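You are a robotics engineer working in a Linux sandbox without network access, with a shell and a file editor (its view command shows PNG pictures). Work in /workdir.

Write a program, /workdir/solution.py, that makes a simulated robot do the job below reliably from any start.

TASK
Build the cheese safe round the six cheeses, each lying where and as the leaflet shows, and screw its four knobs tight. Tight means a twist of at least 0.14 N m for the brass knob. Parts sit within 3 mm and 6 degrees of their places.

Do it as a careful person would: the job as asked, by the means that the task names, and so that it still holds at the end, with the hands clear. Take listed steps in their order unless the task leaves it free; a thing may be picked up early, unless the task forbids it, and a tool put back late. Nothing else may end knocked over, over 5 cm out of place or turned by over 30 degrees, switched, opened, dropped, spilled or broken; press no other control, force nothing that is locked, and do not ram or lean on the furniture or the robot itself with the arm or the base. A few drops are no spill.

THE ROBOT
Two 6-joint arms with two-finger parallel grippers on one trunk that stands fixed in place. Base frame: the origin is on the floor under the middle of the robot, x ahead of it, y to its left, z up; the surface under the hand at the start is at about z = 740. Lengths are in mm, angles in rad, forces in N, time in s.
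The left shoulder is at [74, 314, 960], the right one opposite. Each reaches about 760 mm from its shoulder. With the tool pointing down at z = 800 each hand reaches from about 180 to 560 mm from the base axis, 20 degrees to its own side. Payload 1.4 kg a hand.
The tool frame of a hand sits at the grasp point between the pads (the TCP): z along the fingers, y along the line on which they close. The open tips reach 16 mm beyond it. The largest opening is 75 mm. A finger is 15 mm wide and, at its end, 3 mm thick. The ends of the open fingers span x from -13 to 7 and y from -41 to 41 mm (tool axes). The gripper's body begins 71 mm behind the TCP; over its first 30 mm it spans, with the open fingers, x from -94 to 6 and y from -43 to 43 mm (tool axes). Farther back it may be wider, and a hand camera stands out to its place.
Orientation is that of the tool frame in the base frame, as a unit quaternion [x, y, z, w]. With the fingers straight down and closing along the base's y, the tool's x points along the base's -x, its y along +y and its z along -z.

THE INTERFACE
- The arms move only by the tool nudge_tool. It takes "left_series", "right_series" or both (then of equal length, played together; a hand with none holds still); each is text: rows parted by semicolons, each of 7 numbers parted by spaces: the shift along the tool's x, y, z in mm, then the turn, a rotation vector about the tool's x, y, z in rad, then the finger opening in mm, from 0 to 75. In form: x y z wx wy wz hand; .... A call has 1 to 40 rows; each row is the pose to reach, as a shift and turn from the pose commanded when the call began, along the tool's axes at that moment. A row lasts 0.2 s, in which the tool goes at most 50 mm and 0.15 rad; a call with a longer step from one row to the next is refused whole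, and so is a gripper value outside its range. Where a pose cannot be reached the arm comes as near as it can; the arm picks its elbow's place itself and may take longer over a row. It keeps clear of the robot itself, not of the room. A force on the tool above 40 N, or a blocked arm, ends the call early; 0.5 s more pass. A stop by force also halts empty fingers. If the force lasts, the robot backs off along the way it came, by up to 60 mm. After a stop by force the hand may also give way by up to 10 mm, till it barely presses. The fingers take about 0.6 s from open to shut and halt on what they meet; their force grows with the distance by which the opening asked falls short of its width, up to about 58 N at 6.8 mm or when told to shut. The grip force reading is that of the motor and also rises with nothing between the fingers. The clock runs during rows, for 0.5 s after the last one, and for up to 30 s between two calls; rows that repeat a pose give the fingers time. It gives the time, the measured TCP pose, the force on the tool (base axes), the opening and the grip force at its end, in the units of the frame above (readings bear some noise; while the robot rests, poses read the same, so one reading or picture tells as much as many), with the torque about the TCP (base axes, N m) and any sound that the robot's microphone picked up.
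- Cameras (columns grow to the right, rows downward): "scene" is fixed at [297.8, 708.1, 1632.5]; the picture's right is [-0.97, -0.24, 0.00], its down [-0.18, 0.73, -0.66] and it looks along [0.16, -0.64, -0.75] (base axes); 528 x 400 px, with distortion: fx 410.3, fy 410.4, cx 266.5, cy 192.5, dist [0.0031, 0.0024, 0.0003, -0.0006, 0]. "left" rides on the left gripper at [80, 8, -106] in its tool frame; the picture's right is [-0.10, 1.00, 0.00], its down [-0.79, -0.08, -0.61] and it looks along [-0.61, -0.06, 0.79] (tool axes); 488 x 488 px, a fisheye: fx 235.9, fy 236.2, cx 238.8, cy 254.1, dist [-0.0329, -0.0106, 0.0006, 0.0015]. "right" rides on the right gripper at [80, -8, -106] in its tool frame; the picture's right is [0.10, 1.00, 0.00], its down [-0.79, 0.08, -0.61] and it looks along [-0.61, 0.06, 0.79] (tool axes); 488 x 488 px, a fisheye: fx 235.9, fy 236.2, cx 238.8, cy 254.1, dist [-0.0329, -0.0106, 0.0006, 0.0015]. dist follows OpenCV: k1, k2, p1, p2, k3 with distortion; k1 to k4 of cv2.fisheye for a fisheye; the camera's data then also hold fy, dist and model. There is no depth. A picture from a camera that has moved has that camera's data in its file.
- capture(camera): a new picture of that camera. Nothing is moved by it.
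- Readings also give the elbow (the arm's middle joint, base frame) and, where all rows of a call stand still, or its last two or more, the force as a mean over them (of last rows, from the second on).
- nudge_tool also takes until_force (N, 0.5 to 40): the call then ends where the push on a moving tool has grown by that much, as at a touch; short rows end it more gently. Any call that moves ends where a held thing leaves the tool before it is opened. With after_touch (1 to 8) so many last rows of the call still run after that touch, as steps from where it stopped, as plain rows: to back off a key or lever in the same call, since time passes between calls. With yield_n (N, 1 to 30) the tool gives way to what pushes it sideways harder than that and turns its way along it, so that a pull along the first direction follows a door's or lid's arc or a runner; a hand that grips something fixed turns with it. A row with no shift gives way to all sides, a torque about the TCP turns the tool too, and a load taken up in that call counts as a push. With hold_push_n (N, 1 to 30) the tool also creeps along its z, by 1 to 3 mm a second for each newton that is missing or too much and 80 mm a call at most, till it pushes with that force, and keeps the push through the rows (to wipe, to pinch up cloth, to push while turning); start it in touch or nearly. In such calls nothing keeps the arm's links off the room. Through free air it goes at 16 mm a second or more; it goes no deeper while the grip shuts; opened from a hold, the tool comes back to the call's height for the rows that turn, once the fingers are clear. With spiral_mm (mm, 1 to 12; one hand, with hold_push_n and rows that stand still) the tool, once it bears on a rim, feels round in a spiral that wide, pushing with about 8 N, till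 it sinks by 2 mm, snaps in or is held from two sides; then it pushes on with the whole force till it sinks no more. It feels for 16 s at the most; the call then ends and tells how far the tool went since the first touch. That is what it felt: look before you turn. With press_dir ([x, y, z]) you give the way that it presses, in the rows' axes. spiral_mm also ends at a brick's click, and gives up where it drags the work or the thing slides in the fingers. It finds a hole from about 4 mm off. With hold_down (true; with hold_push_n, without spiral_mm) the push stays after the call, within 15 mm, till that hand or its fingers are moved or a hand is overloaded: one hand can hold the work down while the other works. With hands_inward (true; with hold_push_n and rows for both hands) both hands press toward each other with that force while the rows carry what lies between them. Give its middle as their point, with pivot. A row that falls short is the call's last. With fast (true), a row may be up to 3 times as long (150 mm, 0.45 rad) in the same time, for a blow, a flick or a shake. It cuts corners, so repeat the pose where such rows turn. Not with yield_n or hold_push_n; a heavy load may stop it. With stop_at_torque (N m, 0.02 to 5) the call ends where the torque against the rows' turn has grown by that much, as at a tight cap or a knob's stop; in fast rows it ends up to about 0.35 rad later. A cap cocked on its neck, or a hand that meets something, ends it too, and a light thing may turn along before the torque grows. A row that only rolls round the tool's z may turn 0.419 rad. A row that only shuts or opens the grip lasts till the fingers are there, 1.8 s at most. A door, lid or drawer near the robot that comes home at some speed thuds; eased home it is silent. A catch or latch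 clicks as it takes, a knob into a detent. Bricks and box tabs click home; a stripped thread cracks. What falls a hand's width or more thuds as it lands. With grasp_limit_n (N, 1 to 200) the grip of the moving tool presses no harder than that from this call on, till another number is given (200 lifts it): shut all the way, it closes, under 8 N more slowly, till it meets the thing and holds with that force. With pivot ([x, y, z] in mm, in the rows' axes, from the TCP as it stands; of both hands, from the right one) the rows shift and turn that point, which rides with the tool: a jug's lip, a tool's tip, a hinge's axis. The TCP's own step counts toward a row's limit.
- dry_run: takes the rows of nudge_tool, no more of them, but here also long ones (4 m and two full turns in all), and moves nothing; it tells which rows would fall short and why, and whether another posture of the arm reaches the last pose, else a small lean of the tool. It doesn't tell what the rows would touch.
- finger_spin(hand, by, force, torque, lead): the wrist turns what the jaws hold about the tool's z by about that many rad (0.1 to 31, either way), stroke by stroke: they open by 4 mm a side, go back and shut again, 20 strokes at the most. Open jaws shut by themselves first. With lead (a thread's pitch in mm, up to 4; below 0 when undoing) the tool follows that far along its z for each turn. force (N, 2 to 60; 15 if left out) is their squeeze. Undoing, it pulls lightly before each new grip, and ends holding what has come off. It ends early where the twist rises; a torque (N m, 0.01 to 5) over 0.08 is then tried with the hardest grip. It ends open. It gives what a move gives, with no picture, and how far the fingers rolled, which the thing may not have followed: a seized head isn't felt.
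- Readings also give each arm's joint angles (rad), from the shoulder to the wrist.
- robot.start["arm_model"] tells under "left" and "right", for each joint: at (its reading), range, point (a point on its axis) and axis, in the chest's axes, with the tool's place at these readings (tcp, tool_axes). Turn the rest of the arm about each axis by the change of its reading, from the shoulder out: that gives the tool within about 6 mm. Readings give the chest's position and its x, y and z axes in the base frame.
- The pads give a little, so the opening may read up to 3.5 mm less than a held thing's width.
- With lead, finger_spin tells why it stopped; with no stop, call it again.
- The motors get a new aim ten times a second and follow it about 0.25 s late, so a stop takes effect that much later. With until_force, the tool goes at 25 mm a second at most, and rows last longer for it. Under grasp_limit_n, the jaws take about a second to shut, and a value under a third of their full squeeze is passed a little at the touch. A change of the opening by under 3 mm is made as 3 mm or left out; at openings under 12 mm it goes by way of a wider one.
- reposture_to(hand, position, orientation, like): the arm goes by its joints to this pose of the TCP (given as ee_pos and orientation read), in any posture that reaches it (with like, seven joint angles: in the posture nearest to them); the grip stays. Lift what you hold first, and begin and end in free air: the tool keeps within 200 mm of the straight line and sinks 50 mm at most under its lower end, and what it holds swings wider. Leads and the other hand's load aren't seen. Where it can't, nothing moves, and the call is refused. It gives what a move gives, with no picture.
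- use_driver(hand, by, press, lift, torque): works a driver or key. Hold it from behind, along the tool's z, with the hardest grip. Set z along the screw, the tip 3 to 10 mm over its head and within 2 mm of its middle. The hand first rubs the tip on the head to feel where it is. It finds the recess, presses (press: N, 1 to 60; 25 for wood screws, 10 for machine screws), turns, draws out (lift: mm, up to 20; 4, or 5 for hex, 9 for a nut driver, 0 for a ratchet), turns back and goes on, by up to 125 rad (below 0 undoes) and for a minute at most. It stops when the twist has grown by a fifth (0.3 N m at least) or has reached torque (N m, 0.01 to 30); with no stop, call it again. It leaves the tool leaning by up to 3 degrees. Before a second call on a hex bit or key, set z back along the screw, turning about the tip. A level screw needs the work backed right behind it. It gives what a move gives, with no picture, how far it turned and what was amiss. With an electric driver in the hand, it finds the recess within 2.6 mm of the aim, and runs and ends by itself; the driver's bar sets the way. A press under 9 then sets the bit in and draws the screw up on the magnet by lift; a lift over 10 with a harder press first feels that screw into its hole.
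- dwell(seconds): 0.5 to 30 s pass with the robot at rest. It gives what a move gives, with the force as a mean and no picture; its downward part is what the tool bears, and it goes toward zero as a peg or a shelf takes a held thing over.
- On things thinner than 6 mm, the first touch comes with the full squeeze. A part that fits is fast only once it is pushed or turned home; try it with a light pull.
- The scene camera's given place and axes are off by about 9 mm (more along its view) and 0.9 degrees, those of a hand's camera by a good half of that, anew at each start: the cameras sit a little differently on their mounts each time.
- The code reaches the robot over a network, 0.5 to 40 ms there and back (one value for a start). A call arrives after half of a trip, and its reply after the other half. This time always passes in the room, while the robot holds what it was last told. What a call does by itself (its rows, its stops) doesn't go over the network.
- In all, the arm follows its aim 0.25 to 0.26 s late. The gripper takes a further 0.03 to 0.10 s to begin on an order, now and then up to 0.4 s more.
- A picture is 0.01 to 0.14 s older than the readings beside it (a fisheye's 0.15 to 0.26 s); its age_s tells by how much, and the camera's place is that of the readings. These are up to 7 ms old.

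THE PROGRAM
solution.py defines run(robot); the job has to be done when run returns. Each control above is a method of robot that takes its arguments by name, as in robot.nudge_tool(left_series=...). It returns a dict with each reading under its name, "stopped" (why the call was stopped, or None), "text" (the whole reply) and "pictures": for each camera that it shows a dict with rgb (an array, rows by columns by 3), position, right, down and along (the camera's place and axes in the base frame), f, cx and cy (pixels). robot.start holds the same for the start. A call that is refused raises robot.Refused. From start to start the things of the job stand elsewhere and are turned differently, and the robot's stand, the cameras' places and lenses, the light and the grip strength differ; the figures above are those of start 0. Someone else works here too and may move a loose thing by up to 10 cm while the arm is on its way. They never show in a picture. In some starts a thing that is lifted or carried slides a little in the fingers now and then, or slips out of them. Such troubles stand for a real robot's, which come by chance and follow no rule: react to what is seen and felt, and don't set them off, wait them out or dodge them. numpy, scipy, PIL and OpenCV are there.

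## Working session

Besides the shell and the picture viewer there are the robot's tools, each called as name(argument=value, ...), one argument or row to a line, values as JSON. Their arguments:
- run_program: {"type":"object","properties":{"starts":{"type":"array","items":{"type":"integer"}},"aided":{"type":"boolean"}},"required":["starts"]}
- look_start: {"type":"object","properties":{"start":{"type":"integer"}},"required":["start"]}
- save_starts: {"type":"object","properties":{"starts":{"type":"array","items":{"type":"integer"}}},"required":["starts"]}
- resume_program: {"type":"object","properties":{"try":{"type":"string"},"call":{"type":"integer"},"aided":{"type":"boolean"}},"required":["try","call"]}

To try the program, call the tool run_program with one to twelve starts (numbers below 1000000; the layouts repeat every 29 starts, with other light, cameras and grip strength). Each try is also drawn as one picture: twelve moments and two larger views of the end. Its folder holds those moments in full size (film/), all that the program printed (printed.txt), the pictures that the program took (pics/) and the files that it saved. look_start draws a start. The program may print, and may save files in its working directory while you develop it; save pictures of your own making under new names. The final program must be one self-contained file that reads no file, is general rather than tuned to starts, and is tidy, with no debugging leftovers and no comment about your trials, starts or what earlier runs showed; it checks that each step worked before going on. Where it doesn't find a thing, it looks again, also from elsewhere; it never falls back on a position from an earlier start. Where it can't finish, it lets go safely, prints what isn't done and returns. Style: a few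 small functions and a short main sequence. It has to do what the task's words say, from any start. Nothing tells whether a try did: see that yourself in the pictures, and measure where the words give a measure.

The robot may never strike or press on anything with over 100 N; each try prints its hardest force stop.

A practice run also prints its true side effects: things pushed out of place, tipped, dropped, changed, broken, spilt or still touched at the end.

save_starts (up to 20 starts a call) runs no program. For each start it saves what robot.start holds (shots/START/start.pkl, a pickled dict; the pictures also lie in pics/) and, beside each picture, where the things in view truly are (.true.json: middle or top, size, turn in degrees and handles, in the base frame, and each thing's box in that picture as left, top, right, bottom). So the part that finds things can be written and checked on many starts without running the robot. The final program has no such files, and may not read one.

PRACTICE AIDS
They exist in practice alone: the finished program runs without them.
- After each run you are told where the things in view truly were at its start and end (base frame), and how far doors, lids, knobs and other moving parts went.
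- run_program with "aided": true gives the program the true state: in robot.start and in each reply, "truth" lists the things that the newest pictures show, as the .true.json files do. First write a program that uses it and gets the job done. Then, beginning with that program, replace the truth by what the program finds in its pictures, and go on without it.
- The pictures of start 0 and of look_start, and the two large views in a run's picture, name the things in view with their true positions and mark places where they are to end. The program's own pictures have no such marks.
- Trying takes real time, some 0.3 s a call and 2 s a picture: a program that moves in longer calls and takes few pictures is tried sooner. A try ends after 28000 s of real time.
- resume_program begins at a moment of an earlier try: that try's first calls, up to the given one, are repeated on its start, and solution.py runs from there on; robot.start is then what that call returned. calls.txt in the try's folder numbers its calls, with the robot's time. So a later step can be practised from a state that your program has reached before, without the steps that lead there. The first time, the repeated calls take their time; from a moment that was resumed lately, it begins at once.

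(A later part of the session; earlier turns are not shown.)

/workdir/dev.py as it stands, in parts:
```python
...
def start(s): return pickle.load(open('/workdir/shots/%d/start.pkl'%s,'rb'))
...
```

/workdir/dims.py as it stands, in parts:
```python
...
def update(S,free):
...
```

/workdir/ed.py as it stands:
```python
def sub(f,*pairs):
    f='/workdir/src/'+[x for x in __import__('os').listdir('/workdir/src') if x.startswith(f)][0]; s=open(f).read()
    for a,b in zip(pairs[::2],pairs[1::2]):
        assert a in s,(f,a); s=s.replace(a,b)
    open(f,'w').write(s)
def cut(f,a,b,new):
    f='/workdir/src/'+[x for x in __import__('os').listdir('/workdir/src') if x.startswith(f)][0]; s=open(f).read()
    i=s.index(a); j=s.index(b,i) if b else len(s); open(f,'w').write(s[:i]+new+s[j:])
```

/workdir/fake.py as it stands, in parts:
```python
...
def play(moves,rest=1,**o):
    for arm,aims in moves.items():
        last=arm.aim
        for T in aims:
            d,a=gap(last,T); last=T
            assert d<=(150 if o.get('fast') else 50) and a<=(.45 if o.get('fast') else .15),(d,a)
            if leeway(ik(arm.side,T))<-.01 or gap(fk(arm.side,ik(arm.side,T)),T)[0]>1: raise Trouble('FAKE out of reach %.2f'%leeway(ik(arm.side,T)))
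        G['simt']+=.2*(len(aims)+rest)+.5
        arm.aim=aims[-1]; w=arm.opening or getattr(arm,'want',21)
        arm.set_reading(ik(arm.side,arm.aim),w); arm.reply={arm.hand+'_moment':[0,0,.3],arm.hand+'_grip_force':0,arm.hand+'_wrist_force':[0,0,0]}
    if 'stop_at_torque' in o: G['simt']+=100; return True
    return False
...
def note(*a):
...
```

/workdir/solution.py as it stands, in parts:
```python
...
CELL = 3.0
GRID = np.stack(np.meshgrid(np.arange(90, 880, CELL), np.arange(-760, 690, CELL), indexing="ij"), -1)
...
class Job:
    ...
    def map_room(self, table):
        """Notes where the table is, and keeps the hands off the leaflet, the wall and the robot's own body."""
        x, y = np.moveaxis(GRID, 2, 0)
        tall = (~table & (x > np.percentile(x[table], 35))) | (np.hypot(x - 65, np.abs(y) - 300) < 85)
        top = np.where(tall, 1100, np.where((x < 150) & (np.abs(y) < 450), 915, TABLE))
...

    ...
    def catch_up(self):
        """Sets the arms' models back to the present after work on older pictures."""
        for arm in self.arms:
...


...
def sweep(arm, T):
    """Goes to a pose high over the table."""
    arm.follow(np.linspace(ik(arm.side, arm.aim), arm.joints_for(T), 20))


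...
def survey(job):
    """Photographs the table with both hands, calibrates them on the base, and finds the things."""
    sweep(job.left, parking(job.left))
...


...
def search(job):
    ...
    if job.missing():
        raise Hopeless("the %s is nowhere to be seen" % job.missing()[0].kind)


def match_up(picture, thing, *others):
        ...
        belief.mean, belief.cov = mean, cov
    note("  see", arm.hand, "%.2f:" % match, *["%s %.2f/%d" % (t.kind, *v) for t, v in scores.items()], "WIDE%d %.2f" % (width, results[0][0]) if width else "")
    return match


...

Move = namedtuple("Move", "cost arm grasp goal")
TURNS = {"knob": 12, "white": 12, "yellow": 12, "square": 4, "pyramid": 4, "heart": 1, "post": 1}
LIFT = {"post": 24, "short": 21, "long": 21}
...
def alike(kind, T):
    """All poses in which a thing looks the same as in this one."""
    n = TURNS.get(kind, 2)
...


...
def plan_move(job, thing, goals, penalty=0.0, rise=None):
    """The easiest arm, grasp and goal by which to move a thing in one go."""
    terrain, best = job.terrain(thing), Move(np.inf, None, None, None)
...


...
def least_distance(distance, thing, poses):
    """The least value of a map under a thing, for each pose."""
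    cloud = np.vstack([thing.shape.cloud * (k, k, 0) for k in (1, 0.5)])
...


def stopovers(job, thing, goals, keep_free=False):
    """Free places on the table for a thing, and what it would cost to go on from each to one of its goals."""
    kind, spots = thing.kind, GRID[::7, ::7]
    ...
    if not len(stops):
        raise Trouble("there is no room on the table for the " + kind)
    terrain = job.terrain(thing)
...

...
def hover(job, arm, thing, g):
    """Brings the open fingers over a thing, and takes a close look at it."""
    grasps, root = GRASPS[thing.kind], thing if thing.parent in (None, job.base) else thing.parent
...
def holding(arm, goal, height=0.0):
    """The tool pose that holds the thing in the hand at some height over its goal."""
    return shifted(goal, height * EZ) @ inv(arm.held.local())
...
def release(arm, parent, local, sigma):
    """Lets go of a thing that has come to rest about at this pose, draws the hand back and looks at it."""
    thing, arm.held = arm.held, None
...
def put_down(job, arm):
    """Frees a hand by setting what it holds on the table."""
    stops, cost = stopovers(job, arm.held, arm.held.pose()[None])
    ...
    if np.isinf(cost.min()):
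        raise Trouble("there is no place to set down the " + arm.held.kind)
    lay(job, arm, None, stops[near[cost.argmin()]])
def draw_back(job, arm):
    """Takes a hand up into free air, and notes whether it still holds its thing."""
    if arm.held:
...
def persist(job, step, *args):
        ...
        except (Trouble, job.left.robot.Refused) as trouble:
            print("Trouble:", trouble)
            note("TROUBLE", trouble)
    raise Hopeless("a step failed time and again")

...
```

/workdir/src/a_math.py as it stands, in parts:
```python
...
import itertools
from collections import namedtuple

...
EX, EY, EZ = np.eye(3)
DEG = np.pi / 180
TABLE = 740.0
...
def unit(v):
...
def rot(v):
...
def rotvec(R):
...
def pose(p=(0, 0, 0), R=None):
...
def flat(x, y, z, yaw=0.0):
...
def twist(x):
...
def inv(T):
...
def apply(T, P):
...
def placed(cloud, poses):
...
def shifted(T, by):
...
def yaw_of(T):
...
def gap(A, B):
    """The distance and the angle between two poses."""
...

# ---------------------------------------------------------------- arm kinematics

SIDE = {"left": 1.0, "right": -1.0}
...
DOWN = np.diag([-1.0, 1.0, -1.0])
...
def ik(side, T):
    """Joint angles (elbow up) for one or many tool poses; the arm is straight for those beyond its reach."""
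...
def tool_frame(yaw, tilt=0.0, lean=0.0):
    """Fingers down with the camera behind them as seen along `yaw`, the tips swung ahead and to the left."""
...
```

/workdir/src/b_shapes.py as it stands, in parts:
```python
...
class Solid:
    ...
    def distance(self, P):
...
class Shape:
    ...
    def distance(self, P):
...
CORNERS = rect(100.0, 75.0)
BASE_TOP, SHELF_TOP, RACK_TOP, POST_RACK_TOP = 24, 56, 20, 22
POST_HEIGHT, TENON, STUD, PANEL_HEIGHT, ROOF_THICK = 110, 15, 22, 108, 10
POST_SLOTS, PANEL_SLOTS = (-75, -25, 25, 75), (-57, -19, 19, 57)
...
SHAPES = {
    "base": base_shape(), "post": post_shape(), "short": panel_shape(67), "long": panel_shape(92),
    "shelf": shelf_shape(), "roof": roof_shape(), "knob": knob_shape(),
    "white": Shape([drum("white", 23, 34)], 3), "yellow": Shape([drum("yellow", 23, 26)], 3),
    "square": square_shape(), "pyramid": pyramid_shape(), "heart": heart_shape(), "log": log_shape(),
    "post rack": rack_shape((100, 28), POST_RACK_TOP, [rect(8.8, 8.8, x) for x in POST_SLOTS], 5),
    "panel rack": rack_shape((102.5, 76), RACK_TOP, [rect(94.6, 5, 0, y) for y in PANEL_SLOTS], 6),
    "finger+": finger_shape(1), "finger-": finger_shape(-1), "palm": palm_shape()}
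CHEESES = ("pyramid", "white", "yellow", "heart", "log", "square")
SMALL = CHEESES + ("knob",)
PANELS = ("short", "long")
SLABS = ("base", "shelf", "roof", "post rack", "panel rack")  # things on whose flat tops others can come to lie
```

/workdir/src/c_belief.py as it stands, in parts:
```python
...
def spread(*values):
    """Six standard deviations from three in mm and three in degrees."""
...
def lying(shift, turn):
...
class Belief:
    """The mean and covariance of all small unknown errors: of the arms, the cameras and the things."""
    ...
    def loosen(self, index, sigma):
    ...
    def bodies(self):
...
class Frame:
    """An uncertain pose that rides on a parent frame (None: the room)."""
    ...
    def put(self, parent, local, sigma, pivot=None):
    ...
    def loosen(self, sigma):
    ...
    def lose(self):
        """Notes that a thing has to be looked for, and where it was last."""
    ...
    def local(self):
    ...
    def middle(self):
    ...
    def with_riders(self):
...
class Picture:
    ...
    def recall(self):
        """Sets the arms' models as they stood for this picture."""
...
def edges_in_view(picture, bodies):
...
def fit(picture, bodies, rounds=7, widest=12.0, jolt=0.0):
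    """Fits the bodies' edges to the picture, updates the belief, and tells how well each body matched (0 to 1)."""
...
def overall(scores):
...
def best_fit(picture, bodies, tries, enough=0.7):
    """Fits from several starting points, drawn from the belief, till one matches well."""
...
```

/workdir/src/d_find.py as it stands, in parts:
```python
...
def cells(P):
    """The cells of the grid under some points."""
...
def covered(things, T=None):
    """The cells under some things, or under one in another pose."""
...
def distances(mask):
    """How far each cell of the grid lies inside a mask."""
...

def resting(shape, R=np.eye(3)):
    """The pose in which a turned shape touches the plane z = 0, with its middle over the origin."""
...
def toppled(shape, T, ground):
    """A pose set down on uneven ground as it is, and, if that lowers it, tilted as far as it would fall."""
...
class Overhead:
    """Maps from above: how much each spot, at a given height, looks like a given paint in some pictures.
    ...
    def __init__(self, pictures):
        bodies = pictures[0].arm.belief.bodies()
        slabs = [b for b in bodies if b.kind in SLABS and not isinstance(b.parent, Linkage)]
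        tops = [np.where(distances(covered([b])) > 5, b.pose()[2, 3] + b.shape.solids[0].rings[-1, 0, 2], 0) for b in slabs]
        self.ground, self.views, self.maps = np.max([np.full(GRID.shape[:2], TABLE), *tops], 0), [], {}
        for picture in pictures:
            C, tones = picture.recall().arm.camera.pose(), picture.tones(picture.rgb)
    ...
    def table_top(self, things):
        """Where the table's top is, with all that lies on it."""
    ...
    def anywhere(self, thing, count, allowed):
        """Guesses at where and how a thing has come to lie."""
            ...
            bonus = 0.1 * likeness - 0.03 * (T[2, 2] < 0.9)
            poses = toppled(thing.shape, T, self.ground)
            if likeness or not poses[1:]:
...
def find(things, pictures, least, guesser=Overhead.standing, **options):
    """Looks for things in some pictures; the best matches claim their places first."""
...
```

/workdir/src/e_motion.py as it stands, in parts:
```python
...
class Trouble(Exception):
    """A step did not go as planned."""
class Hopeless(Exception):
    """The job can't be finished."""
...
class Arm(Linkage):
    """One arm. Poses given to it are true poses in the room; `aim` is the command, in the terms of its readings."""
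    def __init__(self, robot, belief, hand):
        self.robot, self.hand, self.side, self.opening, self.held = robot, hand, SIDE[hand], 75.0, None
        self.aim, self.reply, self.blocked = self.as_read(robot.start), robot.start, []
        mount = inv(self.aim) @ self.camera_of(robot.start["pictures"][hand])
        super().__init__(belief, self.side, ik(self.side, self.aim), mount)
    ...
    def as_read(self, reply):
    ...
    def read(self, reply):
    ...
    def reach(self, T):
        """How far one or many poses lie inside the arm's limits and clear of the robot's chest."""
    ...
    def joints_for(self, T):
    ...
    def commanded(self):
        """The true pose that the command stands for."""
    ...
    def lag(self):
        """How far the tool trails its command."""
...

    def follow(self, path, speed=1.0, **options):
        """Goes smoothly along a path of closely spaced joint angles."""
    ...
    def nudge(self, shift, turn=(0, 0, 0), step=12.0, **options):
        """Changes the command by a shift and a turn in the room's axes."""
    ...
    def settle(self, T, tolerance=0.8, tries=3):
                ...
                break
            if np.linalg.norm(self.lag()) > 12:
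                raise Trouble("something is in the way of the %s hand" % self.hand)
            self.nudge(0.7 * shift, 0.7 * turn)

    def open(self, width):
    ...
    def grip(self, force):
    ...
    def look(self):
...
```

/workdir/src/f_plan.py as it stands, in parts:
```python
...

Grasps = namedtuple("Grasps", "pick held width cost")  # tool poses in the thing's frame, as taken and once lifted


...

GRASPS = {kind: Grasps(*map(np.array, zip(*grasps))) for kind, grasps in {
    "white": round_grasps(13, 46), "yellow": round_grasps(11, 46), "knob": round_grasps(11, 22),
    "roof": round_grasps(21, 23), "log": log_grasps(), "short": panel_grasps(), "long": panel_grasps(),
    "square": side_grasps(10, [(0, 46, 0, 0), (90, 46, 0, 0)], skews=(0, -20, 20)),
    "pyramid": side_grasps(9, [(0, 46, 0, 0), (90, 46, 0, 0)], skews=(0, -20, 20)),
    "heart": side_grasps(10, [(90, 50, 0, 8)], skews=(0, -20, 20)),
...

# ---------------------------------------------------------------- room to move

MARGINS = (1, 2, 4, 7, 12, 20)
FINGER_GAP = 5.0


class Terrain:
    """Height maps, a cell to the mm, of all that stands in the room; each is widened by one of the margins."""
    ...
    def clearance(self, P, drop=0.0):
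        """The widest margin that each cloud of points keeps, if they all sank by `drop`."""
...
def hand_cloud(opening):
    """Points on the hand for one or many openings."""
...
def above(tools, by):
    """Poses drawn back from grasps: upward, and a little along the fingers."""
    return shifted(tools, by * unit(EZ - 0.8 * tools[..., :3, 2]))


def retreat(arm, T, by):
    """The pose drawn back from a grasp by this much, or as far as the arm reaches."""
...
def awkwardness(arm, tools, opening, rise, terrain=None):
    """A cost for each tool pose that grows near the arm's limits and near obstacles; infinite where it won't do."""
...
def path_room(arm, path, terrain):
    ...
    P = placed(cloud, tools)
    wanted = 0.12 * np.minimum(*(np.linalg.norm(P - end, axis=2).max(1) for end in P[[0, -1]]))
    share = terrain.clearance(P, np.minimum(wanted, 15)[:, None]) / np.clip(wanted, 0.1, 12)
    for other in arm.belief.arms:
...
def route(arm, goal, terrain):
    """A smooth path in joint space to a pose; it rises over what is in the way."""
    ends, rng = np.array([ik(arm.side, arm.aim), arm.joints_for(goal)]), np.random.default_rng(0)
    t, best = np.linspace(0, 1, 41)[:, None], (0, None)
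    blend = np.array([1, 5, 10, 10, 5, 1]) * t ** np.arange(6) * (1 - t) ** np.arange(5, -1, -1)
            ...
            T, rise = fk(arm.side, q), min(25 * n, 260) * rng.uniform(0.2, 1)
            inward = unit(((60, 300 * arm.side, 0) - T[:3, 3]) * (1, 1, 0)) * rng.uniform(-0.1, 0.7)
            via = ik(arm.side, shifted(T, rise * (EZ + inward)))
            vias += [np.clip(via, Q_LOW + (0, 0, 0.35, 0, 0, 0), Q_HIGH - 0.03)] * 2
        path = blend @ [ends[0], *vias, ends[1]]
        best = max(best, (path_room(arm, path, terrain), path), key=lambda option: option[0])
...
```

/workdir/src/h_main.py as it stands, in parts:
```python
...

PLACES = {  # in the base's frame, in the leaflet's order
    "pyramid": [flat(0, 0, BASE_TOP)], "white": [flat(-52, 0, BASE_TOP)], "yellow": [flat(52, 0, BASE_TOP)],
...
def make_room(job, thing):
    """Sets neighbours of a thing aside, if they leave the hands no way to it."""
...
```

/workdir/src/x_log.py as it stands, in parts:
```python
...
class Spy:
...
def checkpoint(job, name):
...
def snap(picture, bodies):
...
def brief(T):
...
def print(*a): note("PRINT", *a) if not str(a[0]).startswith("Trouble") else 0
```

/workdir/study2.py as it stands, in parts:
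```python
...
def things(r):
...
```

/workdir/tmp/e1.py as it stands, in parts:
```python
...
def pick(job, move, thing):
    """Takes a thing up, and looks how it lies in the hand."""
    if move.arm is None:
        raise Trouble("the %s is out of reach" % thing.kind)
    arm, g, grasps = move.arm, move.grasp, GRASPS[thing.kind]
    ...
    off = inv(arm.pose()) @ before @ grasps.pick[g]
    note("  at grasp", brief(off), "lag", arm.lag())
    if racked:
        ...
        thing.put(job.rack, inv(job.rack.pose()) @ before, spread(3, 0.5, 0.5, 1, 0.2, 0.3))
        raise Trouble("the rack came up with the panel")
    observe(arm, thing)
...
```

View /workdir/start0/pics/000_scene.png

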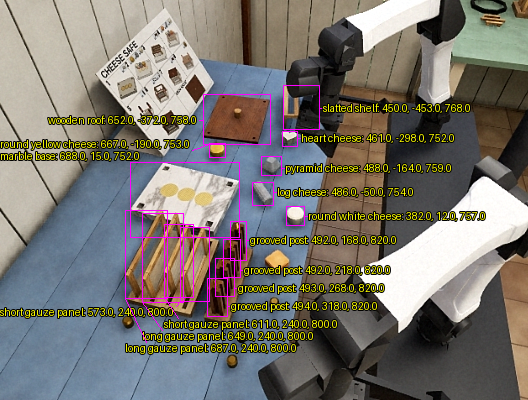

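```bash
cd /workdir && export OMP_NUM_THREADS=1 && python - <<'EOF'
from ed import *
sub('a_', 'from collections import namedtuple', 'from collections import Counter, namedtuple')
sub('a_', '''# ---------------------------------------------------------------- arm kinematics
''', '''def in_parts(function, poses):
    """Applies a function to many poses a few at a time, to spare memory."""
    return np.concatenate([function(part) for part in np.array_split(poses, len(poses) // 60 + 1)])


# ---------------------------------------------------------------- arm kinematics
''')
# ---- d: tops of all things for toppling
sub('d_', '''        slabs = [b for b in bodies if b.kind in SLABS and not isinstance(b.parent, Linkage)]
        tops = [np.where(distances(covered([b])) > 5, b.pose()[2, 3] + b.shape.solids[0].rings[-1, 0, 2], 0) for b in slabs]
        self.ground, self.views, self.maps = np.max([np.full(GRID.shape[:2], TABLE), *tops], 0), [], {}
''', '''        standing = [b for b in bodies if not isinstance(b.parent, Linkage)]
        slabs = [b for b in standing if b.kind in SLABS]
        self.ground, self.tops, self.views, self.maps = heights(slabs), heights(standing), [], {}
''', 'poses = toppled(thing.shape, T, self.ground)', 'poses = toppled(thing.shape, T, self.tops)',
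'''def resting(shape''', '''def heights(things):
    """A map of how high the table and the tops of some things are."""
    tops = np.full(GRID.shape[:2], TABLE)
    for thing in things:
        top = apply(thing.pose(), thing.shape.solids[0].rings[-1, 0])[2] if thing.kind in SLABS else thing.top()
        tops = np.maximum(tops, top * (distances(covered([thing])) > 5))
    return tops


def resting(shape''')
# ---- e
sub('e_', '''        self.robot, self.hand, self.side, self.opening, self.held = robot, hand, SIDE[hand], 75.0, None
        self.aim, self.reply, self.blocked = self.as_read(robot.start), robot.start, []
''', '''        self.robot, self.hand, self.side, self.opening = robot, hand, SIDE[hand], 75.0
        self.aim, self.reply, self.blocked = self.as_read(robot.start), robot.start, []
        self.held, self.held_width = None, 0.0
''', '''            if np.linalg.norm(self.lag()) > 12:
                raise Trouble("something is in the way of the %s hand" % self.hand)
            self.nudge''', '''            self.check_lag()
            self.nudge''', '''    def follow(self''', '''    def check_lag(self):
        if np.linalg.norm(self.lag()) > 12:
            self.blocked.append(self.commanded())
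            raise Trouble("something is in the way of the %s hand" % self.hand)

    def has_dropped(self):
        return self.held is not None and self.width < 0.6 * self.held_width

    def follow(self''')
# ---- f
sub('f_', '''Grasps = namedtuple("Grasps", "pick held width cost")  # tool poses in the thing's frame, as taken and once lifted
''', '''LIFT = {"post": 24, "short": 21, "long": 21}  # how far a thing has to come straight up as it is taken
DROP = {"post": 30, "short": 120, "long": 120, "shelf": 50, "roof": 32, "knob": 22}  # and to go down to its place
FORCE = {"post": 40, "short": 25, "long": 25, "shelf": 30, "roof": 45, "knob": 42, **dict.fromkeys(CHEESES, 3.5)}
FINGER_GAP = 5.0
UPRIGHT = 8 * DEG


class Grasps(namedtuple("Grasps", "kind pick held width cost")):
    """One or many ways to hold a thing: tool poses in its frame, as it is taken and once it is lifted."""

    def only(self, index):
        return Grasps(self.kind, *(column[index] for column in self[1:]))

    def taking(self, arm, T, terrain=None):
        """What it costs to take the thing by each grasp, from one pose or from many."""
        tools = T[..., None, :, :] @ self.pick
        return self.cost + awkwardness(arm, tools, self.width + 2 * FINGER_GAP, LIFT.get(self.kind, 10), terrain)

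    def leaving(self, arm, goals, terrain=None, rise=None):
        return awkwardness(arm, goals @ self.held, self.width + 6, rise or DROP.get(self.kind, 35), terrain)
''', '''GRASPS = {kind: Grasps(*map''', '''GRASPS = {kind: Grasps(kind, *map''',
'''

# ---------------------------------------------------------------- room to move

MARGINS = (1, 2, 4, 7, 12, 20)
FINGER_GAP = 5.0
''', '''

def across(height, width, count=2, axis=EZ):
    return [((0, 0, height), rot(k * np.pi / count * axis) @ EX, width) for k in range(count)]


def panel_pinches(half):
    """By the faces of the frame, or by the edges of a bar with a fingertip on the gauze."""
    faces = [(x, 0, z) for x in (12 - half, -30, 0, 30, half - 12) for z in (12, 54, 96) if z != 54 or abs(x) > 30]
    return [(point, EY, 8) for point in faces] + [((x, 0, PANEL_HEIGHT - 6.5), EZ, 13) for x in (-25, 0, 25)]


PINCHES = {  # where a fallen thing can be pinched: a point, the line on which the fingers close, and the width
    "knob": across(12, 22, 12), "white": across(17, 46, 12), "yellow": across(13, 46, 12), "square": across(12, 46),
    "pyramid": across(9, 46), "log": across(13, 32, 15, EY), "roof": across(24, 23, 12),
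    "heart": [((0, 8, 12), EX, 50), ((5, 3, 12), unit(EY + EX), 44), ((-5, 3, 12), unit(EY - EX), 44)],
    "post": across(55, 26) + across(75, 26) + across(95, 26), "shelf": [((0, 0, SHELF_TOP - 8), EY, 49)],
    "short": panel_pinches(67), "long": panel_pinches(92)}


def rescue_grasps(thing):
    """Grasps from above on a thing that has fallen."""
    up, shape = thing.pose()[2, :3], thing.shape
    for (point, line, width), flip, tilt in itertools.product(PINCHES[thing.kind], (1, -1), range(-35, 56, 5)):
        y, z = flip * line, unit(line * (line @ up) - up)
        back = 15 + 6.5 * abs(np.tan(tilt * DEG)) if thing.kind in PANELS and line is EZ else 10
        tool = pose(point, np.column_stack([np.cross(y, z), y, z]) @ rot(-tilt * DEG * EY)) @ pose(-back * EZ)
        if abs(line @ up) < 0.97 and SHAPES["palm"].distance(apply(inv(tool), shape.cloud)).min() > 5:
            lever = np.linalg.norm(point - shape.middle)
            yield tool, tool, width, ((tilt - 10) / 40) ** 2 + 6 * (line @ up) ** 2 + lever / 40 + 2 * (back - 10)


def grasps_for(thing):
    if thing.tilt() < UPRIGHT:
        return GRASPS[thing.kind]
    rows = list(rescue_grasps(thing))
    if not rows:
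        raise Hopeless("the %s lies so that it can't be taken" % thing.kind)
    return Grasps(thing.kind, *map(np.array, zip(*rows)))


# ---------------------------------------------------------------- room to move

MARGINS = (1, 2, 4, 7, 12, 20)
''', '''    """Poses drawn back from grasps: upward, and a little along the fingers."""
    return shifted(tools, by * unit(EZ - 0.8 * tools[..., :3, 2]))
''', '''    """Poses drawn back from grasps: upward along the pads, and a little along the fingers."""
    return shifted(tools, by * unit(EZ - tools[..., :3, 1] * tools[..., 2:3, 1] - 0.8 * tools[..., :3, 2]))
''', '''    wanted = 0.12 * np.minimum(*(np.linalg.norm(P - end, axis=2).max(1) for end in P[[0, -1]]))
''', '''    at_ends = np.max([m * (terrain.clearance(P[[0, -1]], m) >= m) for m in MARGINS], 0)
    wanted = np.min(0.12 * np.linalg.norm(P[:, None] - P[[0, -1]], axis=3).max(2) + 0.5 * at_ends, 1)
''', '''    ends, rng = np.array([ik(arm.side, arm.aim), arm.joints_for(goal)]), np.random.default_rng(0)
''', '''    ends, rng = np.array([ik(arm.side, arm.aim), arm.joints_for(goal)]), np.random.default_rng(len(arm.blocked))
''', '''            inward = unit(((60, 300 * arm.side, 0) - T[:3, 3]) * (1, 1, 0)) * rng.uniform(-0.1, 0.7)
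            via = ik(arm.side, shifted(T, rise * (EZ + inward)))
''', '''            inward = unit(((60, 300 * arm.side, 0) - T[:3, 3]) * (1, 1, 0))
            aside = inward * rng.uniform(-0.1, 0.7) + np.append(rng.normal(0, 0.25, 2), 0) * (n > 10)
            via = ik(arm.side, shifted(T, rise * (EZ + aside)))
''')
EOF
cat > src/g_job.py <<'EOF'


# ---------------------------------------------------------------- the work place

THREAD = 6.0  # how high a knob sits on its stud before it is turned
PLACES = {  # in the base's frame, in the leaflet's order
    "pyramid": [flat(0, 0, BASE_TOP)], "white": [flat(-52, 0, BASE_TOP)], "yellow": [flat(52, 0, BASE_TOP)],
    "shelf": [flat(0, 0, BASE_TOP)], "heart": [flat(-52, 0, BASE_TOP + SHELF_TOP)],
    "log": [flat(0, 0, BASE_TOP + SHELF_TOP)], "square": [flat(52, 0, BASE_TOP + SHELF_TOP)],
    "post": [flat(*corner, BASE_TOP, k * np.pi / 2) for k, corner in enumerate(CORNERS)],
    "short": [flat(x, 0, BASE_TOP, np.pi / 2) for x in (-100, 100)], "long": [flat(0, y, BASE_TOP) for y in (-75, 75)],
    "roof": [flat(0, 0, BASE_TOP + POST_HEIGHT)],
    "knob": [flat(*corner, BASE_TOP + POST_HEIGHT + ROOF_THICK + THREAD) for corner in CORNERS]}


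class Job:
    """The arms, the things, the room round them, and how far the work has come."""

    def __init__(self, robot):
        self.belief = Belief()
        self.arms = self.left, self.right = [Arm(robot, self.belief, hand) for hand in SIDE]
        kinds = ("base", "roof", "shelf", "post rack", "panel rack", *CHEESES) + ("knob", "post") * 4 + PANELS * 2
        self.things = self.belief.things = [Frame(self.belief, kind) for kind in kinds]
        self.base, self.roof, self.shelf, post_rack, self.rack = self.things[:5]
        for post, x in zip(self.all("post"), POST_SLOTS):
            post.put(post_rack, flat(x, 0, POST_RACK_TOP), spread(0.5, 0.5, 0.5, 0.7, 0.7, 2))
        for panel, y in zip(self.all("short") + self.all("long"), PANEL_SLOTS):
            panel.put(self.rack, flat(0, y, 6), spread(3, 0.5, 0.5, 1, 0.2, 0.3))
        self.slots = {t: [(t.parent, t.local())] for t in self.things if t.parent}
        self.table = self.fixed = self.site = self.rack_home = None
        self.unchecked, self.checks, self.askew, self.tight = set(), Counter(), set(), set()

    def all(self, *kinds):
        return [t for t in self.things if t.kind in kinds]

    def on_table(self):
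        return [t for t in self.things if t.known and t.parent is None]

    def missing(self):
        return [t for t in self.things if not t.known]

    def fallen(self):
        """The parts that have come to lie on their sides or on something, the uppermost first."""
        return sorted((t for t in self.on_table() if t.kind in PLACES
                       and (t.tilt() > UPRIGHT or t.pose()[2, 3] + t.shape.low[2] > TABLE + 5)), key=lambda t: -t.top())

    def map_room(self, table):
        """Notes where the table is, and keeps the hands off the leaflet, the wall and the robot's own body."""
        x, y = np.moveaxis(GRID, 2, 0)
        tall = (~table & (x > np.percentile(x[table], 35))) | (np.hypot(x - 65, np.abs(y) - 300) < 85)
        top = np.where(tall, 1100, np.where((x < 150) & (np.abs(y) < 450), 915, TABLE))
        self.table = self.belief.table = table
        self.fixed = np.int16(np.kron(top, np.ones((int(CELL),) * 2)))

    def terrain(self, *without):
        standing = [t for t in self.belief.bodies() if t in self.things and t.parent not in self.arms]
        return Terrain(self.fixed, [t for t in standing if t not in without])

    def go(self, arm, T):
        arm.follow(route(arm, T, self.terrain()))
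        note("  LAG", arm.lag()) if np.linalg.norm(arm.lag()) > 7 else 0
        arm.check_lag()

    def park(self, arm):
        if gap(arm.pose(), parking(arm))[0] > 30:
            self.go(arm, parking(arm))

    def make_way(self, arm):
        self.park(self.right if arm is self.left else self.left)

    def catch_up(self):
        """Sets the arms' models back to the present after work on older pictures."""
        for arm in self.arms:
            arm.read(arm.reply)


def parking(arm):
    return pose((300, 500 * arm.side, 1010), tool_frame(0.5 * arm.side, 0.2))


# ---------------------------------------------------------------- looking

VIEWS = (((420, 60, 1070), -9, 30, 0), ((400, 170, 1020), -50, 25, 10), ((340, 60, 990), 14, 8, -8),
         ((330, 330, 1010), 6, 10, 0), ((440, 380, 1010), -6, 32, 0), ((390, 430, 1000), -75, 15, 20))
SPOTS = [(x, y, TABLE) for x in (270, 480, 680) for y in (-100, 150, -350, 400)]


def sweep(arm, T):
    """Goes to a pose high over the table."""
    arm.follow(np.linspace(ik(arm.side, arm.aim), arm.joints_for(T), 20))


def overview(arm):
    for (x, y, z), yaw, tilt, lean in VIEWS:
        frame = tool_frame(yaw * arm.side * DEG, tilt * DEG, lean * arm.side * DEG)
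        sweep(arm, pose((x, y * arm.side - 40, z), frame))
        yield arm.look()
    sweep(arm, parking(arm))


def calibrate(job, pictures):
    """Learns the errors of one arm and its camera from how its pictures show the fingers and the base."""
    parts = pictures[0].arm.parts
    best_fit(pictures[0].recall(), parts, 12, 0.8)
    for picture in pictures:
        find([job.base], [picture], 0.5, sigma=lying(30, 8))
        if job.base.known:
            return [best_fit(picture.recall(), parts + [job.base], 8) for picture in pictures]
    raise Hopeless("the base is nowhere to be seen")


def survey(job):
    """Photographs the table with both hands, calibrates them on the base, and finds the things."""
    sweep(job.left, parking(job.left))
    right, left = list(overview(job.right)), list(overview(job.left))
    calibrate(job, right)
    calibrate(job, left)
    for picture in right:
        best_fit(picture.recall(), [job.base], 8)
    for least, *kinds in (0.5, "roof", "shelf"), (0.5, "post rack"), (0.5, "panel rack"), (0.62, *SMALL), (0.55, *SMALL):
        find([t for t in job.missing() if t.kind in kinds], right + left, least)
    job.map_room(Overhead(right + left).table_top(job.on_table()))
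    job.site = job.base.pose()
    job.catch_up()
    note("MISSING", [t.kind for t in job.missing()])


def view(job, spot, count, far):
    """Moves the handier arm to look at a spot from several sides, and gives a picture from each."""
    tools = np.array([pose(spot, tool_frame(yaw * DEG, tilt * DEG)) @ pose((-24, 0, -far))
                      for yaw in range(0, 360, 20) for tilt in range(-15, 46, 15)])
    terrain, eyes = job.terrain(), tools[:, :3] @ (80, 0, -106, 1)
    slant = np.abs(np.linalg.norm(unit(eyes - spot)[:, :2], axis=1) - 0.5)
    costs = {arm: awkwardness(arm, tools, 75, 0, terrain) + 2 * slant + 3 * bool(arm.held) for arm in job.arms}
    arm, cost = min(costs.items(), key=lambda option: option[1].min())
    job.make_way(arm)
    for _ in range(count):
        if np.isfinite(cost.min()):
            job.go(arm, tools[cost.argmin()])
            cost += 2 * np.exp(-np.sum((eyes - eyes[cost.argmin()]) ** 2, 1) / 150 ** 2)
            yield arm.look()


def seats(job, thing):
    """Where a thing belongs, as pairs of what it stands in and its pose there."""
    options = job.slots.get(thing, []) + [(job.base, T) for T in PLACES.get(thing.kind, [])]
    return [(parent, T) for parent, T in options if parent.known]


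def adopt(job, thing):
    """Notes what a found thing stands on, if it is upright on the table, in its slot or about in its place."""
    for parent, seat in seats(job, thing) + [(None, flat(*thing.pose()[:2, 3], TABLE - thing.shape.low[2]))]:
        T = inv(parent.pose()) @ thing.pose() if parent else thing.pose()
        if thing.tilt() < UPRIGHT and np.all(np.abs(apply(inv(seat), T[:3, 3]) + 2 * EZ) < (30, 12, 5 + 4 * (not parent))):
            return thing.put(parent, flat(*T[:2, 3], seat[2, 3], yaw_of(T)), lying(1, 1.5))


def look_for(job, thing, spot, close):
    """Looks for a thing round a spot, from afar or from close by, and tells whether it was found."""
    def guesses(overhead, thing, count):
        former = [thing.pose()] * close + thing.trail + [parent.pose() @ T for parent, T in seats(job, thing)]
        near = job.table & (np.linalg.norm(GRID - spot[:2], axis=2) < (60 if close else 280))
        new = overhead.anywhere(thing, count, near) if thing.trail and thing.kind in PLACES else overhead.standing(thing, count)
        return new + [Guess(T, spread(3, 3, 2, 3, 3, 4), 0.03) for T in former]
    pictures = []
    for picture in view(job, spot, 2 + close, 85 + np.ptp(thing.shape.box, axis=0).max() / 2 if close else 217):
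        fit(picture, picture.arm.parts + [t for t in job.on_table() if t is not thing])
        pictures.append(picture)
    checkpoint(job, "look%d" % Spy.robot.n)
    find([thing], pictures, 0.5 if close else 0.35, guesses)
    snap(pictures[-1].recall(), [thing] * thing.known + pictures[-1].arm.parts) if pictures else 0
    job.catch_up()
    note("SEARCH", thing.kind, np.round(spot), "close" * close, *[brief(thing.pose()), thing.tilt() / DEG] * thing.known)
    return thing.known


def search(job, thing):
    """Looks for a missing thing: where it was last, and then all over the table."""
    last = [np.append(T[:2, 3], heights(job.standing())[cells(T[:3, 3])]) for T in thing.trail[::-1]]
    others = sorted(np.array(SPOTS), key=lambda spot: np.linalg.norm(spot - (last + SPOTS)[0]))
    for spot in last + others + last:
        if look_for(job, thing, spot, False) and look_for(job, thing, thing.middle(), True):
            return adopt(job, thing)
    raise Hopeless("the %s is nowhere to be seen" % thing.kind)


def match_up(picture, thing, *others, enough=0.68):
    """Fits things to a picture, allowing that the first has shifted; tells how well it and its riders matched."""
    arm, belief, group = picture.arm, thing.belief, thing.with_riders()
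    loose = thing.parent if "rack" in str(getattr(thing.parent, "kind", "")) else thing
    sigma, jolts = lying(6, 4), np.random.default_rng(0).normal(size=(7, 6)) * np.c_[[0, 1, 1, 1, 2, 2, 2]]
    if thing is arm.held:
        sigma, jolts = spread(4, 0.3, 4, 0.5, 5, 0.5), np.outer([0, 1.5, -1.5, 3, -3, 5, -5], [0, 0, 0, 0, 1, 0])
    mean, cov, results, hidden = belief.mean, belief.cov, [], edges_in_view(picture, group) < 15
    for jolt in (None, *jolts):
        belief.mean, belief.cov, start = mean, cov, 0 * mean
        if results:
            loose.loosen(sigma * np.maximum(1, np.abs(jolt)))
            belief.loosen(arm.slack, 2 * arm.SLACK * (thing is not arm.held))
            start[loose.index] = jolt * sigma
        scores = fit(picture, [thing, *others], 9 if results else 7, jolt=start)
        match = 0.5 if hidden else overall([scores[t] for t in group if t in scores])
        results.append((match - 0.08 * bool(results), belief.mean, belief.cov, len(results), scores))
        if hidden or max(result[0] for result in results) > min(enough, 1 if len(results) < 4 and not group[1:] else 0.52):
            break
    match, belief.mean, belief.cov, width, scores = max(results, key=lambda result: result[0])
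    if match < 0.3:
        belief.mean, belief.cov = mean, cov
    note("  see", arm.hand, "%.2f:" % match, *["%s %.2f/%d" % (t.kind, *v) for t, v in scores.items()], "WIDE%d %.2f" % (width, results[0][0]) if width else "", "HIDDEN" * bool(hidden))
    return match


def observe(arm, thing, *others):
    picture = arm.look()
    match = match_up(picture, thing, *others, *arm.parts)
    snap(picture, [thing, *others, *arm.parts])
    return match


def give_up_on(thing):
    thing.lose()
    raise Trouble("the %s is not where it should be" % thing.kind)


def glance(job, picture):
    """Notices if something nearby, which the picture should show well, has gone from its place."""
    belief, eye = job.belief, picture.arm.camera.pose()[:3, 3]
    for thing in job.on_table():
        group = thing.with_riders()
        if not thing.losses and np.linalg.norm(thing.middle() - eye) < 330 and edges_in_view(picture, group) > 25:
            saved = belief.mean, belief.cov
            thing.loosen(lying(2, 2))
            match = overall(fit(picture, group).values())
            belief.mean, belief.cov = saved
            note("  glance", thing.kind, match, edges_in_view(picture, group)) if match < 0.4 else 0
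            if match < 0.2:
                give_up_on(thing)


# ---------------------------------------------------------------- choosing how to move a thing

Move = namedtuple("Move", "cost arm grasp goal")
DETOUR = 9.0  # what it costs to set a thing down on the way and take it anew


def alike(kind, T):
    """All poses in which a thing looks the same as in this one."""
    n = TURNS.get(kind, 2)
    return np.array([T @ flat(0, 0, 0, 2 * np.pi * k / n) for k in range(n)])


def goals_of(job, kind):
    return np.concatenate([alike(kind, job.site @ place) for place in PLACES[kind]])


def plan_move(job, thing, goals, penalty=0.0, rise=None):
    """The easiest arm, grasp and goal by which to move a thing in one go."""
    terrain, grasps, best = job.terrain(thing), grasps_for(thing), Move(np.inf, None, None, None)
    for arm in job.arms:
        take = grasps.taking(arm, thing.pose(), terrain)
        usable = grasps.only(np.isfinite(take))
        before = take[np.isfinite(take)] + np.reshape(penalty, (-1, 1)) + np.zeros((len(goals), 1))
        bound = before + in_parts(lambda part: usable.leaving(arm, part[:, None], rise=rise), goals)
        for chunk in np.array_split(np.argsort(bound, None), bound.size // 100 + 1):
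            k, g = np.unravel_index(chunk, bound.shape) if bound.size else ([], [])
            if not len(k) or bound[k[0], g[0]] + 0.4 > best.cost or np.isinf(bound[k[0], g[0]]):
                break
            cost = before[k, g] + usable.only(g).leaving(arm, goals[k], terrain, rise)
            if cost.min() < best.cost:
                best = Move(cost.min(), arm, usable.only(g[cost.argmin()]), goals[k[cost.argmin()]])
    return best


def least_distance(distance, thing, poses):
    """The least value of a map under a thing, for each pose."""
    cloud = np.vstack([thing.shape.cloud * (k, k, 0) for k in (1, 0.5)])
    return distance[cells(placed(cloud[np.unique(cloud // 12, axis=0, return_index=True)[1]], poses))].min(-1)


def stopovers(job, thing, goals, keep_free=False):
    """Free places on the table for a thing, and what it would cost to go on from each to one of its goals."""
    kind, spots, taken = thing.kind, GRID[::7, ::7], covered([t for t in job.on_table() if t is not thing]) | keep_free
    room = np.minimum(distances(job.table) - 5, distances(~taken))
    yaws = np.arange(0, 2 * np.pi / TURNS.get(kind, 2) - 0.1, np.pi / 6)
    stops = np.array([flat(x, y, TABLE - thing.shape.low[2], yaw)
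                      for x, y in spots[(room[cells(spots)] > 25) & (spots[..., 0] < 640)] for yaw in yaws])
    stops = stops[in_parts(lambda part: least_distance(room, thing, part), stops) > (15 if kind in SMALL else 25)]
    stops = stops[np.argsort(np.linalg.norm((2 * stops - thing.pose() - goals[0])[:, :2, 3], axis=1))[:480 * len(yaws)]]
    stops = np.random.default_rng(0).permutation(stops)[:160 * len(yaws)]
    if not len(stops):
        raise Trouble("there is no room on the table for the " + kind)
    terrain, grasps, onward = job.terrain(thing), GRASPS[kind], 50.0
    for arm in job.arms:
        leave = np.minimum(np.min([grasps.leaving(arm, goal, terrain) for goal in goals], 0), 30)
        onward = np.minimum(onward, in_parts(lambda part: (grasps.taking(arm, part) + leave).min(1), stops))
    cost = onward + 60 / np.clip(least_distance(room, thing, stops), 20, 60)
    cost += np.linalg.norm(stops[:, :2, 3] - goals[0, :2, 3], axis=1) / 300
    stops = np.array([alike(kind, T) for T in stops])
    return stops.reshape(-1, 4, 4), np.repeat(cost, stops.shape[1])


def tipped(thing, stops, cost, axes, most):
    """The best places, also with the thing tipped about axes of its own: a hand may not turn far enough to right it."""
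    best, angles = np.argsort(cost)[:480], np.arange(0, most, (12 if thing.kind in SMALL else 90) * DEG)
    turns = [angle * axis for axis in axes for angle in angles]
    poses = [stops[best] @ inv(resting(thing.shape)) @ resting(thing.shape, rot(turn)) for turn in turns]
    return np.concatenate(poses), np.concatenate([cost[best] + 12 * np.linalg.norm(turn) for turn in turns])


# ---------------------------------------------------------------- taking and leaving

PADS = pose(10 * EZ, rot(-35 * DEG * EY))  # what a held thing turns about; z is the camera's line of sight


def hover(job, arm, thing, grasp):
    """Brings the open fingers over a thing, and takes a close look at it."""
    root = thing if thing.parent in (None, job.base) else thing.parent
    arm.opening = grasp.width + 2 * FINGER_GAP
    for _ in range(3):
        before = thing.pose()
        job.go(arm, retreat(arm, before @ grasp.pick, max(35, thing.top() - (before @ grasp.pick)[2, 3] + 32)))
        root.loosen(lying(2, 2))
        if thing.kind in PANELS:
            thing.loosen(spread(1.5, 0.3, 0, 2, 0, 0))
        picture = arm.look()
        match = match_up(picture, thing, *[t for t in root.with_riders() if t is not thing], *arm.parts)
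        snap(picture, root.with_riders() + arm.parts)
        if match < 0.36:
            give_up_on(min(root, thing, key=lambda t: t.losses))
        glance(job, picture)
        note("  moved", brief(inv(before) @ thing.pose()))
        if gap(before, thing.pose())[0] < 9:
            break


def pick(job, move, thing):
    """Takes a thing up, and looks how it lies in the hand."""
    if move.arm is None:
        raise Trouble("the %s is out of reach" % thing.kind)
    arm, grasp = move.arm, move.grasp
    note("PICK", thing.kind, move.cost, arm.hand, "tilt", np.arcsin(-(thing.pose() @ grasp.pick)[2, 0]) / DEG, "w", grasp.width, brief(thing.pose())[:2], thing.tilt() / DEG, "->", brief(move.goal), np.arccos(move.goal[2, 2] * .99999) / DEG, np.arcsin(-(move.goal @ grasp.pick)[2, 0]) / DEG)
    job.make_way(arm)
    hover(job, arm, thing, grasp)
    before, racked = thing.pose(), thing.parent is job.rack
    arm.line(before @ grasp.pick)
    arm.settle(before @ grasp.pick)
    off = inv(arm.pose()) @ before @ grasp.pick
    note("  at grasp", brief(off), "lag", arm.lag())
    arm.grip(FORCE[thing.kind])
    note("  grip", arm.width, arm.reply[arm.hand + "_grip_force"], arm.lag())
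    low = arm.pose()
    if not 0.6 * grasp.width - 2 < arm.width < grasp.width + 6:
        arm.blocked.append(low)
        give_up_on(thing)
    slip = twist(np.array([off[0, 3], 0, off[2, 3], 0, rotvec(off[:3, :3])[1], 0]))
    sigma = spread(1.2, 0.5, 0.25, 1, 1.5, 1) if thing.kind in SMALL else spread(1.5, 0.5, 1.5, 1, 2, 1)
    thing.put(arm, slip @ inv(grasp.held), sigma * (3 if thing.tilt() > UPRIGHT else 1), PADS).trail = [before]
    arm.held, arm.held_width = thing, arm.width
    job.askew.discard(thing)
    arm.line(shifted(low, LIFT.get(thing.kind, 8) * EZ), 6)
    arm.line(retreat(arm, shifted(low, LIFT.get(thing.kind, 8) * EZ), 25))
    if racked and observe(arm, *job.rack.with_riders()) < 0.45 and not arm.has_dropped():
        arm.line(low, 6)
        arm.held, arm.blocked = None, arm.blocked + [low]
        thing.put(job.rack, inv(job.rack.pose()) @ before, spread(3, 0.5, 0.5, 1, 0.2, 0.3))
        raise Trouble("the rack came up with the panel")
    observe(arm, thing)
    note("  in hand", job.belief.mean[thing.index] / spread(1, 1, 1, 1, 1, 1), "lag", arm.lag(), arm.width, arm.reply[arm.hand + "_grip_force"])
    return arm


def holding(arm, goal, height=0.0):
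    """The tool pose that holds the thing in the hand at some height over its goal."""
    return shifted(goal, height * EZ) @ inv(arm.held.local())


def check_hold(job, arm, parent, local):
    """Looks at the held thing, which may have slid in the fingers, and at the place where it is to be set."""
    thing, group = arm.held, parent.with_riders() if parent else []
    if arm.has_dropped():
        raise Trouble("the %s has slipped out of the fingers" % thing.kind)
    thing.loosen(spread(0.4, 0.1, 0.1 if thing.kind in SMALL else 0.4, 0.1, 0.4, 0.1))
    picture = arm.look()
    match = match_up(picture, thing, *arm.parts)
    if not parent:
        glance(job, picture)
    elif edges_in_view(picture, group) > 30 and match_up(picture, *group) < 0.25:
        snap(picture, [thing, *group, *arm.parts])
        give_up_on(parent)
    snap(picture, [thing, *group, *arm.parts])
    if np.any(np.abs(job.belief.mean[thing.index]) > spread(4, 4, 4, 4, 4, 4)):
        tool = holding(arm, parent.pose() @ local if parent else local)
        if np.isinf(awkwardness(arm, tool[None], arm.width + 6, 10, job.terrain())[0]):
            raise Trouble("the %s has slid too far in the fingers" % thing.kind)
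    return match


def release(arm, parent, local, sigma):
    """Lets go of a thing that has come to rest about at this pose, draws the hand back and looks at it."""
    thing, arm.held = arm.held, None
    thing.put(parent, local, sigma)
    arm.open(arm.width + (7 if parent else 14))
    arm.line(retreat(arm, arm.pose(), max(35, thing.top() - arm.pose()[2, 3] + 28)))
    if thing.tilt() > UPRIGHT:
        thing.lose()
    elif observe(arm, thing, *[t for t in (parent.with_riders() if parent else []) if t is not thing]) < 0.3:
        give_up_on(thing)
    note("  left at", brief(inv(local) @ thing.local()))


def lay(job, arm, parent, local):
    """Sets the held thing down on the table (no parent) or, with more care, on the base."""
    def goal():
        return parent.pose() @ local if parent else local
    thing, drift = arm.held, np.zeros(3)
    job.go(arm, holding(arm, goal(), DROP.get(thing.kind, 35) + 12 if parent else 30))
    check_hold(job, arm, parent, local)
    arm.line(holding(arm, goal(), 5), 8)
    if parent:
        arm.settle(holding(arm, goal(), 4))
        check_hold(job, arm, parent, local)
    for allowed in (0.8, 1.1, np.inf):
        arm.settle(holding(arm, shifted(goal(), -0.5 * drift), 2.5), 0.5, 4)
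        note("  over", brief(inv(goal()) @ thing.pose()))
        arm.nudge(-3.8 * EZ, step=2)
        drift = (thing.pose() - goal())[:3, 3] * (1, 1, 0)
        note("  down", brief(inv(goal()) @ thing.pose()), "lag", arm.lag(), "tool", brief(inv(goal()) @ arm.pose()))
        if not parent or np.linalg.norm(drift) < allowed:
            break
        arm.nudge(3.8 * EZ)
    T = inv(goal()) @ thing.pose()
    release(arm, parent, local @ flat(*T[:2, 3], 0, yaw_of(T)), lying(1.2, 2))


def set_aside(job, thing, goals, keep_free=False):
    """Moves a thing to a free spot on the table from which it can go on to one of its goals; rights it if it fell."""
    stops, cost = stopovers(job, thing, goals, keep_free)
    if thing.tilt() > UPRIGHT:
        axis = unit(np.cross(thing.pose()[2, :3], EZ)) if thing.tilt() < 165 * DEG else EY
        stops, cost = tipped(thing, stops, cost, [axis], thing.tilt() + (0.1 if thing.kind in SMALL else 0.8))
    move = plan_move(job, thing, stops, cost, 30)
    lay(job, pick(job, move, thing), None, move.goal)


def put_down(job, arm):
    """Frees a hand by setting what it holds on the table."""
    thing, hold = arm.held, inv(arm.held.local())
    stops, cost = tipped(thing, *stopovers(job, thing, goals_of(job, thing.kind)), [hold[:3, 1], -hold[:3, 1]], 1.7)
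    near = np.argsort(cost + awkwardness(arm, stops @ hold, 0, 30))[:400]
    cost = cost[near] + awkwardness(arm, stops[near] @ hold, arm.width + 14, 30, job.terrain())
    if np.isinf(cost.min()):
        raise Trouble("there is no place to set down the " + thing.kind)
    note("PUT DOWN", thing.kind, brief(stops[near[cost.argmin()]]))
    lay(job, arm, None, stops[near[cost.argmin()]])


# ---------------------------------------------------------------- getting over troubles

def draw_back(job, arm):
    """Takes a hand up into free air, and notes whether it still holds its thing."""
    if arm.held and not arm.has_dropped():
        arm.grip(FORCE[arm.held.kind])
    if arm.has_dropped():
        arm.held.lose()
        arm.held = None
    if not arm.held and arm.opening == 0:
        arm.open(arm.width + 10)
    terrain, cloud = job.terrain(), hand_cloud(arm.width)
    if arm.held:
        cloud = np.vstack([cloud, apply(arm.held.local(), arm.held.shape.cloud)])
    tools = np.array([shifted(arm.pose(), h * EZ) if arm.held else above(arm.pose(), h) for h in range(0, 141, 10)])
    clear = (terrain.clearance(placed(cloud, tools), 8) > 2) | (arm.reach(tools) < 0.03)
    if clear.argmax() or np.linalg.norm(arm.lag()) > 8:
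        arm.line(tools[max(clear.argmax(), 1)], 6)


def recover(job):
    """Finds what is lost, frees the hands, and sets what has fallen upright on the table."""
    for _ in range(12):
        if job.missing():
            search(job, job.missing()[0])
        elif job.left.held or job.right.held:
            put_down(job, job.left if job.left.held else job.right)
        elif job.fallen():
            thing = job.fallen()[0]
            make_room(job, thing)
            set_aside(job, thing, goals_of(job, thing.kind))
        else:
            return
    raise Hopeless("a fallen part can't be set upright")


def persist(job, step, *args):
    """Carries out a step; after a trouble, puts things right and tries anew."""
    for attempt in range(8):
        try:
            for arm in job.arms if attempt else ():
                draw_back(job, arm)
            recover(job)
            return step(job, *args)
        except (Trouble, job.left.robot.Refused) as trouble:
            print("Trouble:", trouble)
            note("TROUBLE", trouble)
            job.unchecked.update(job.all("shelf", *CHEESES))
    raise Hopeless("a step failed time and again")
EOF
```

```text
(no output)
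```

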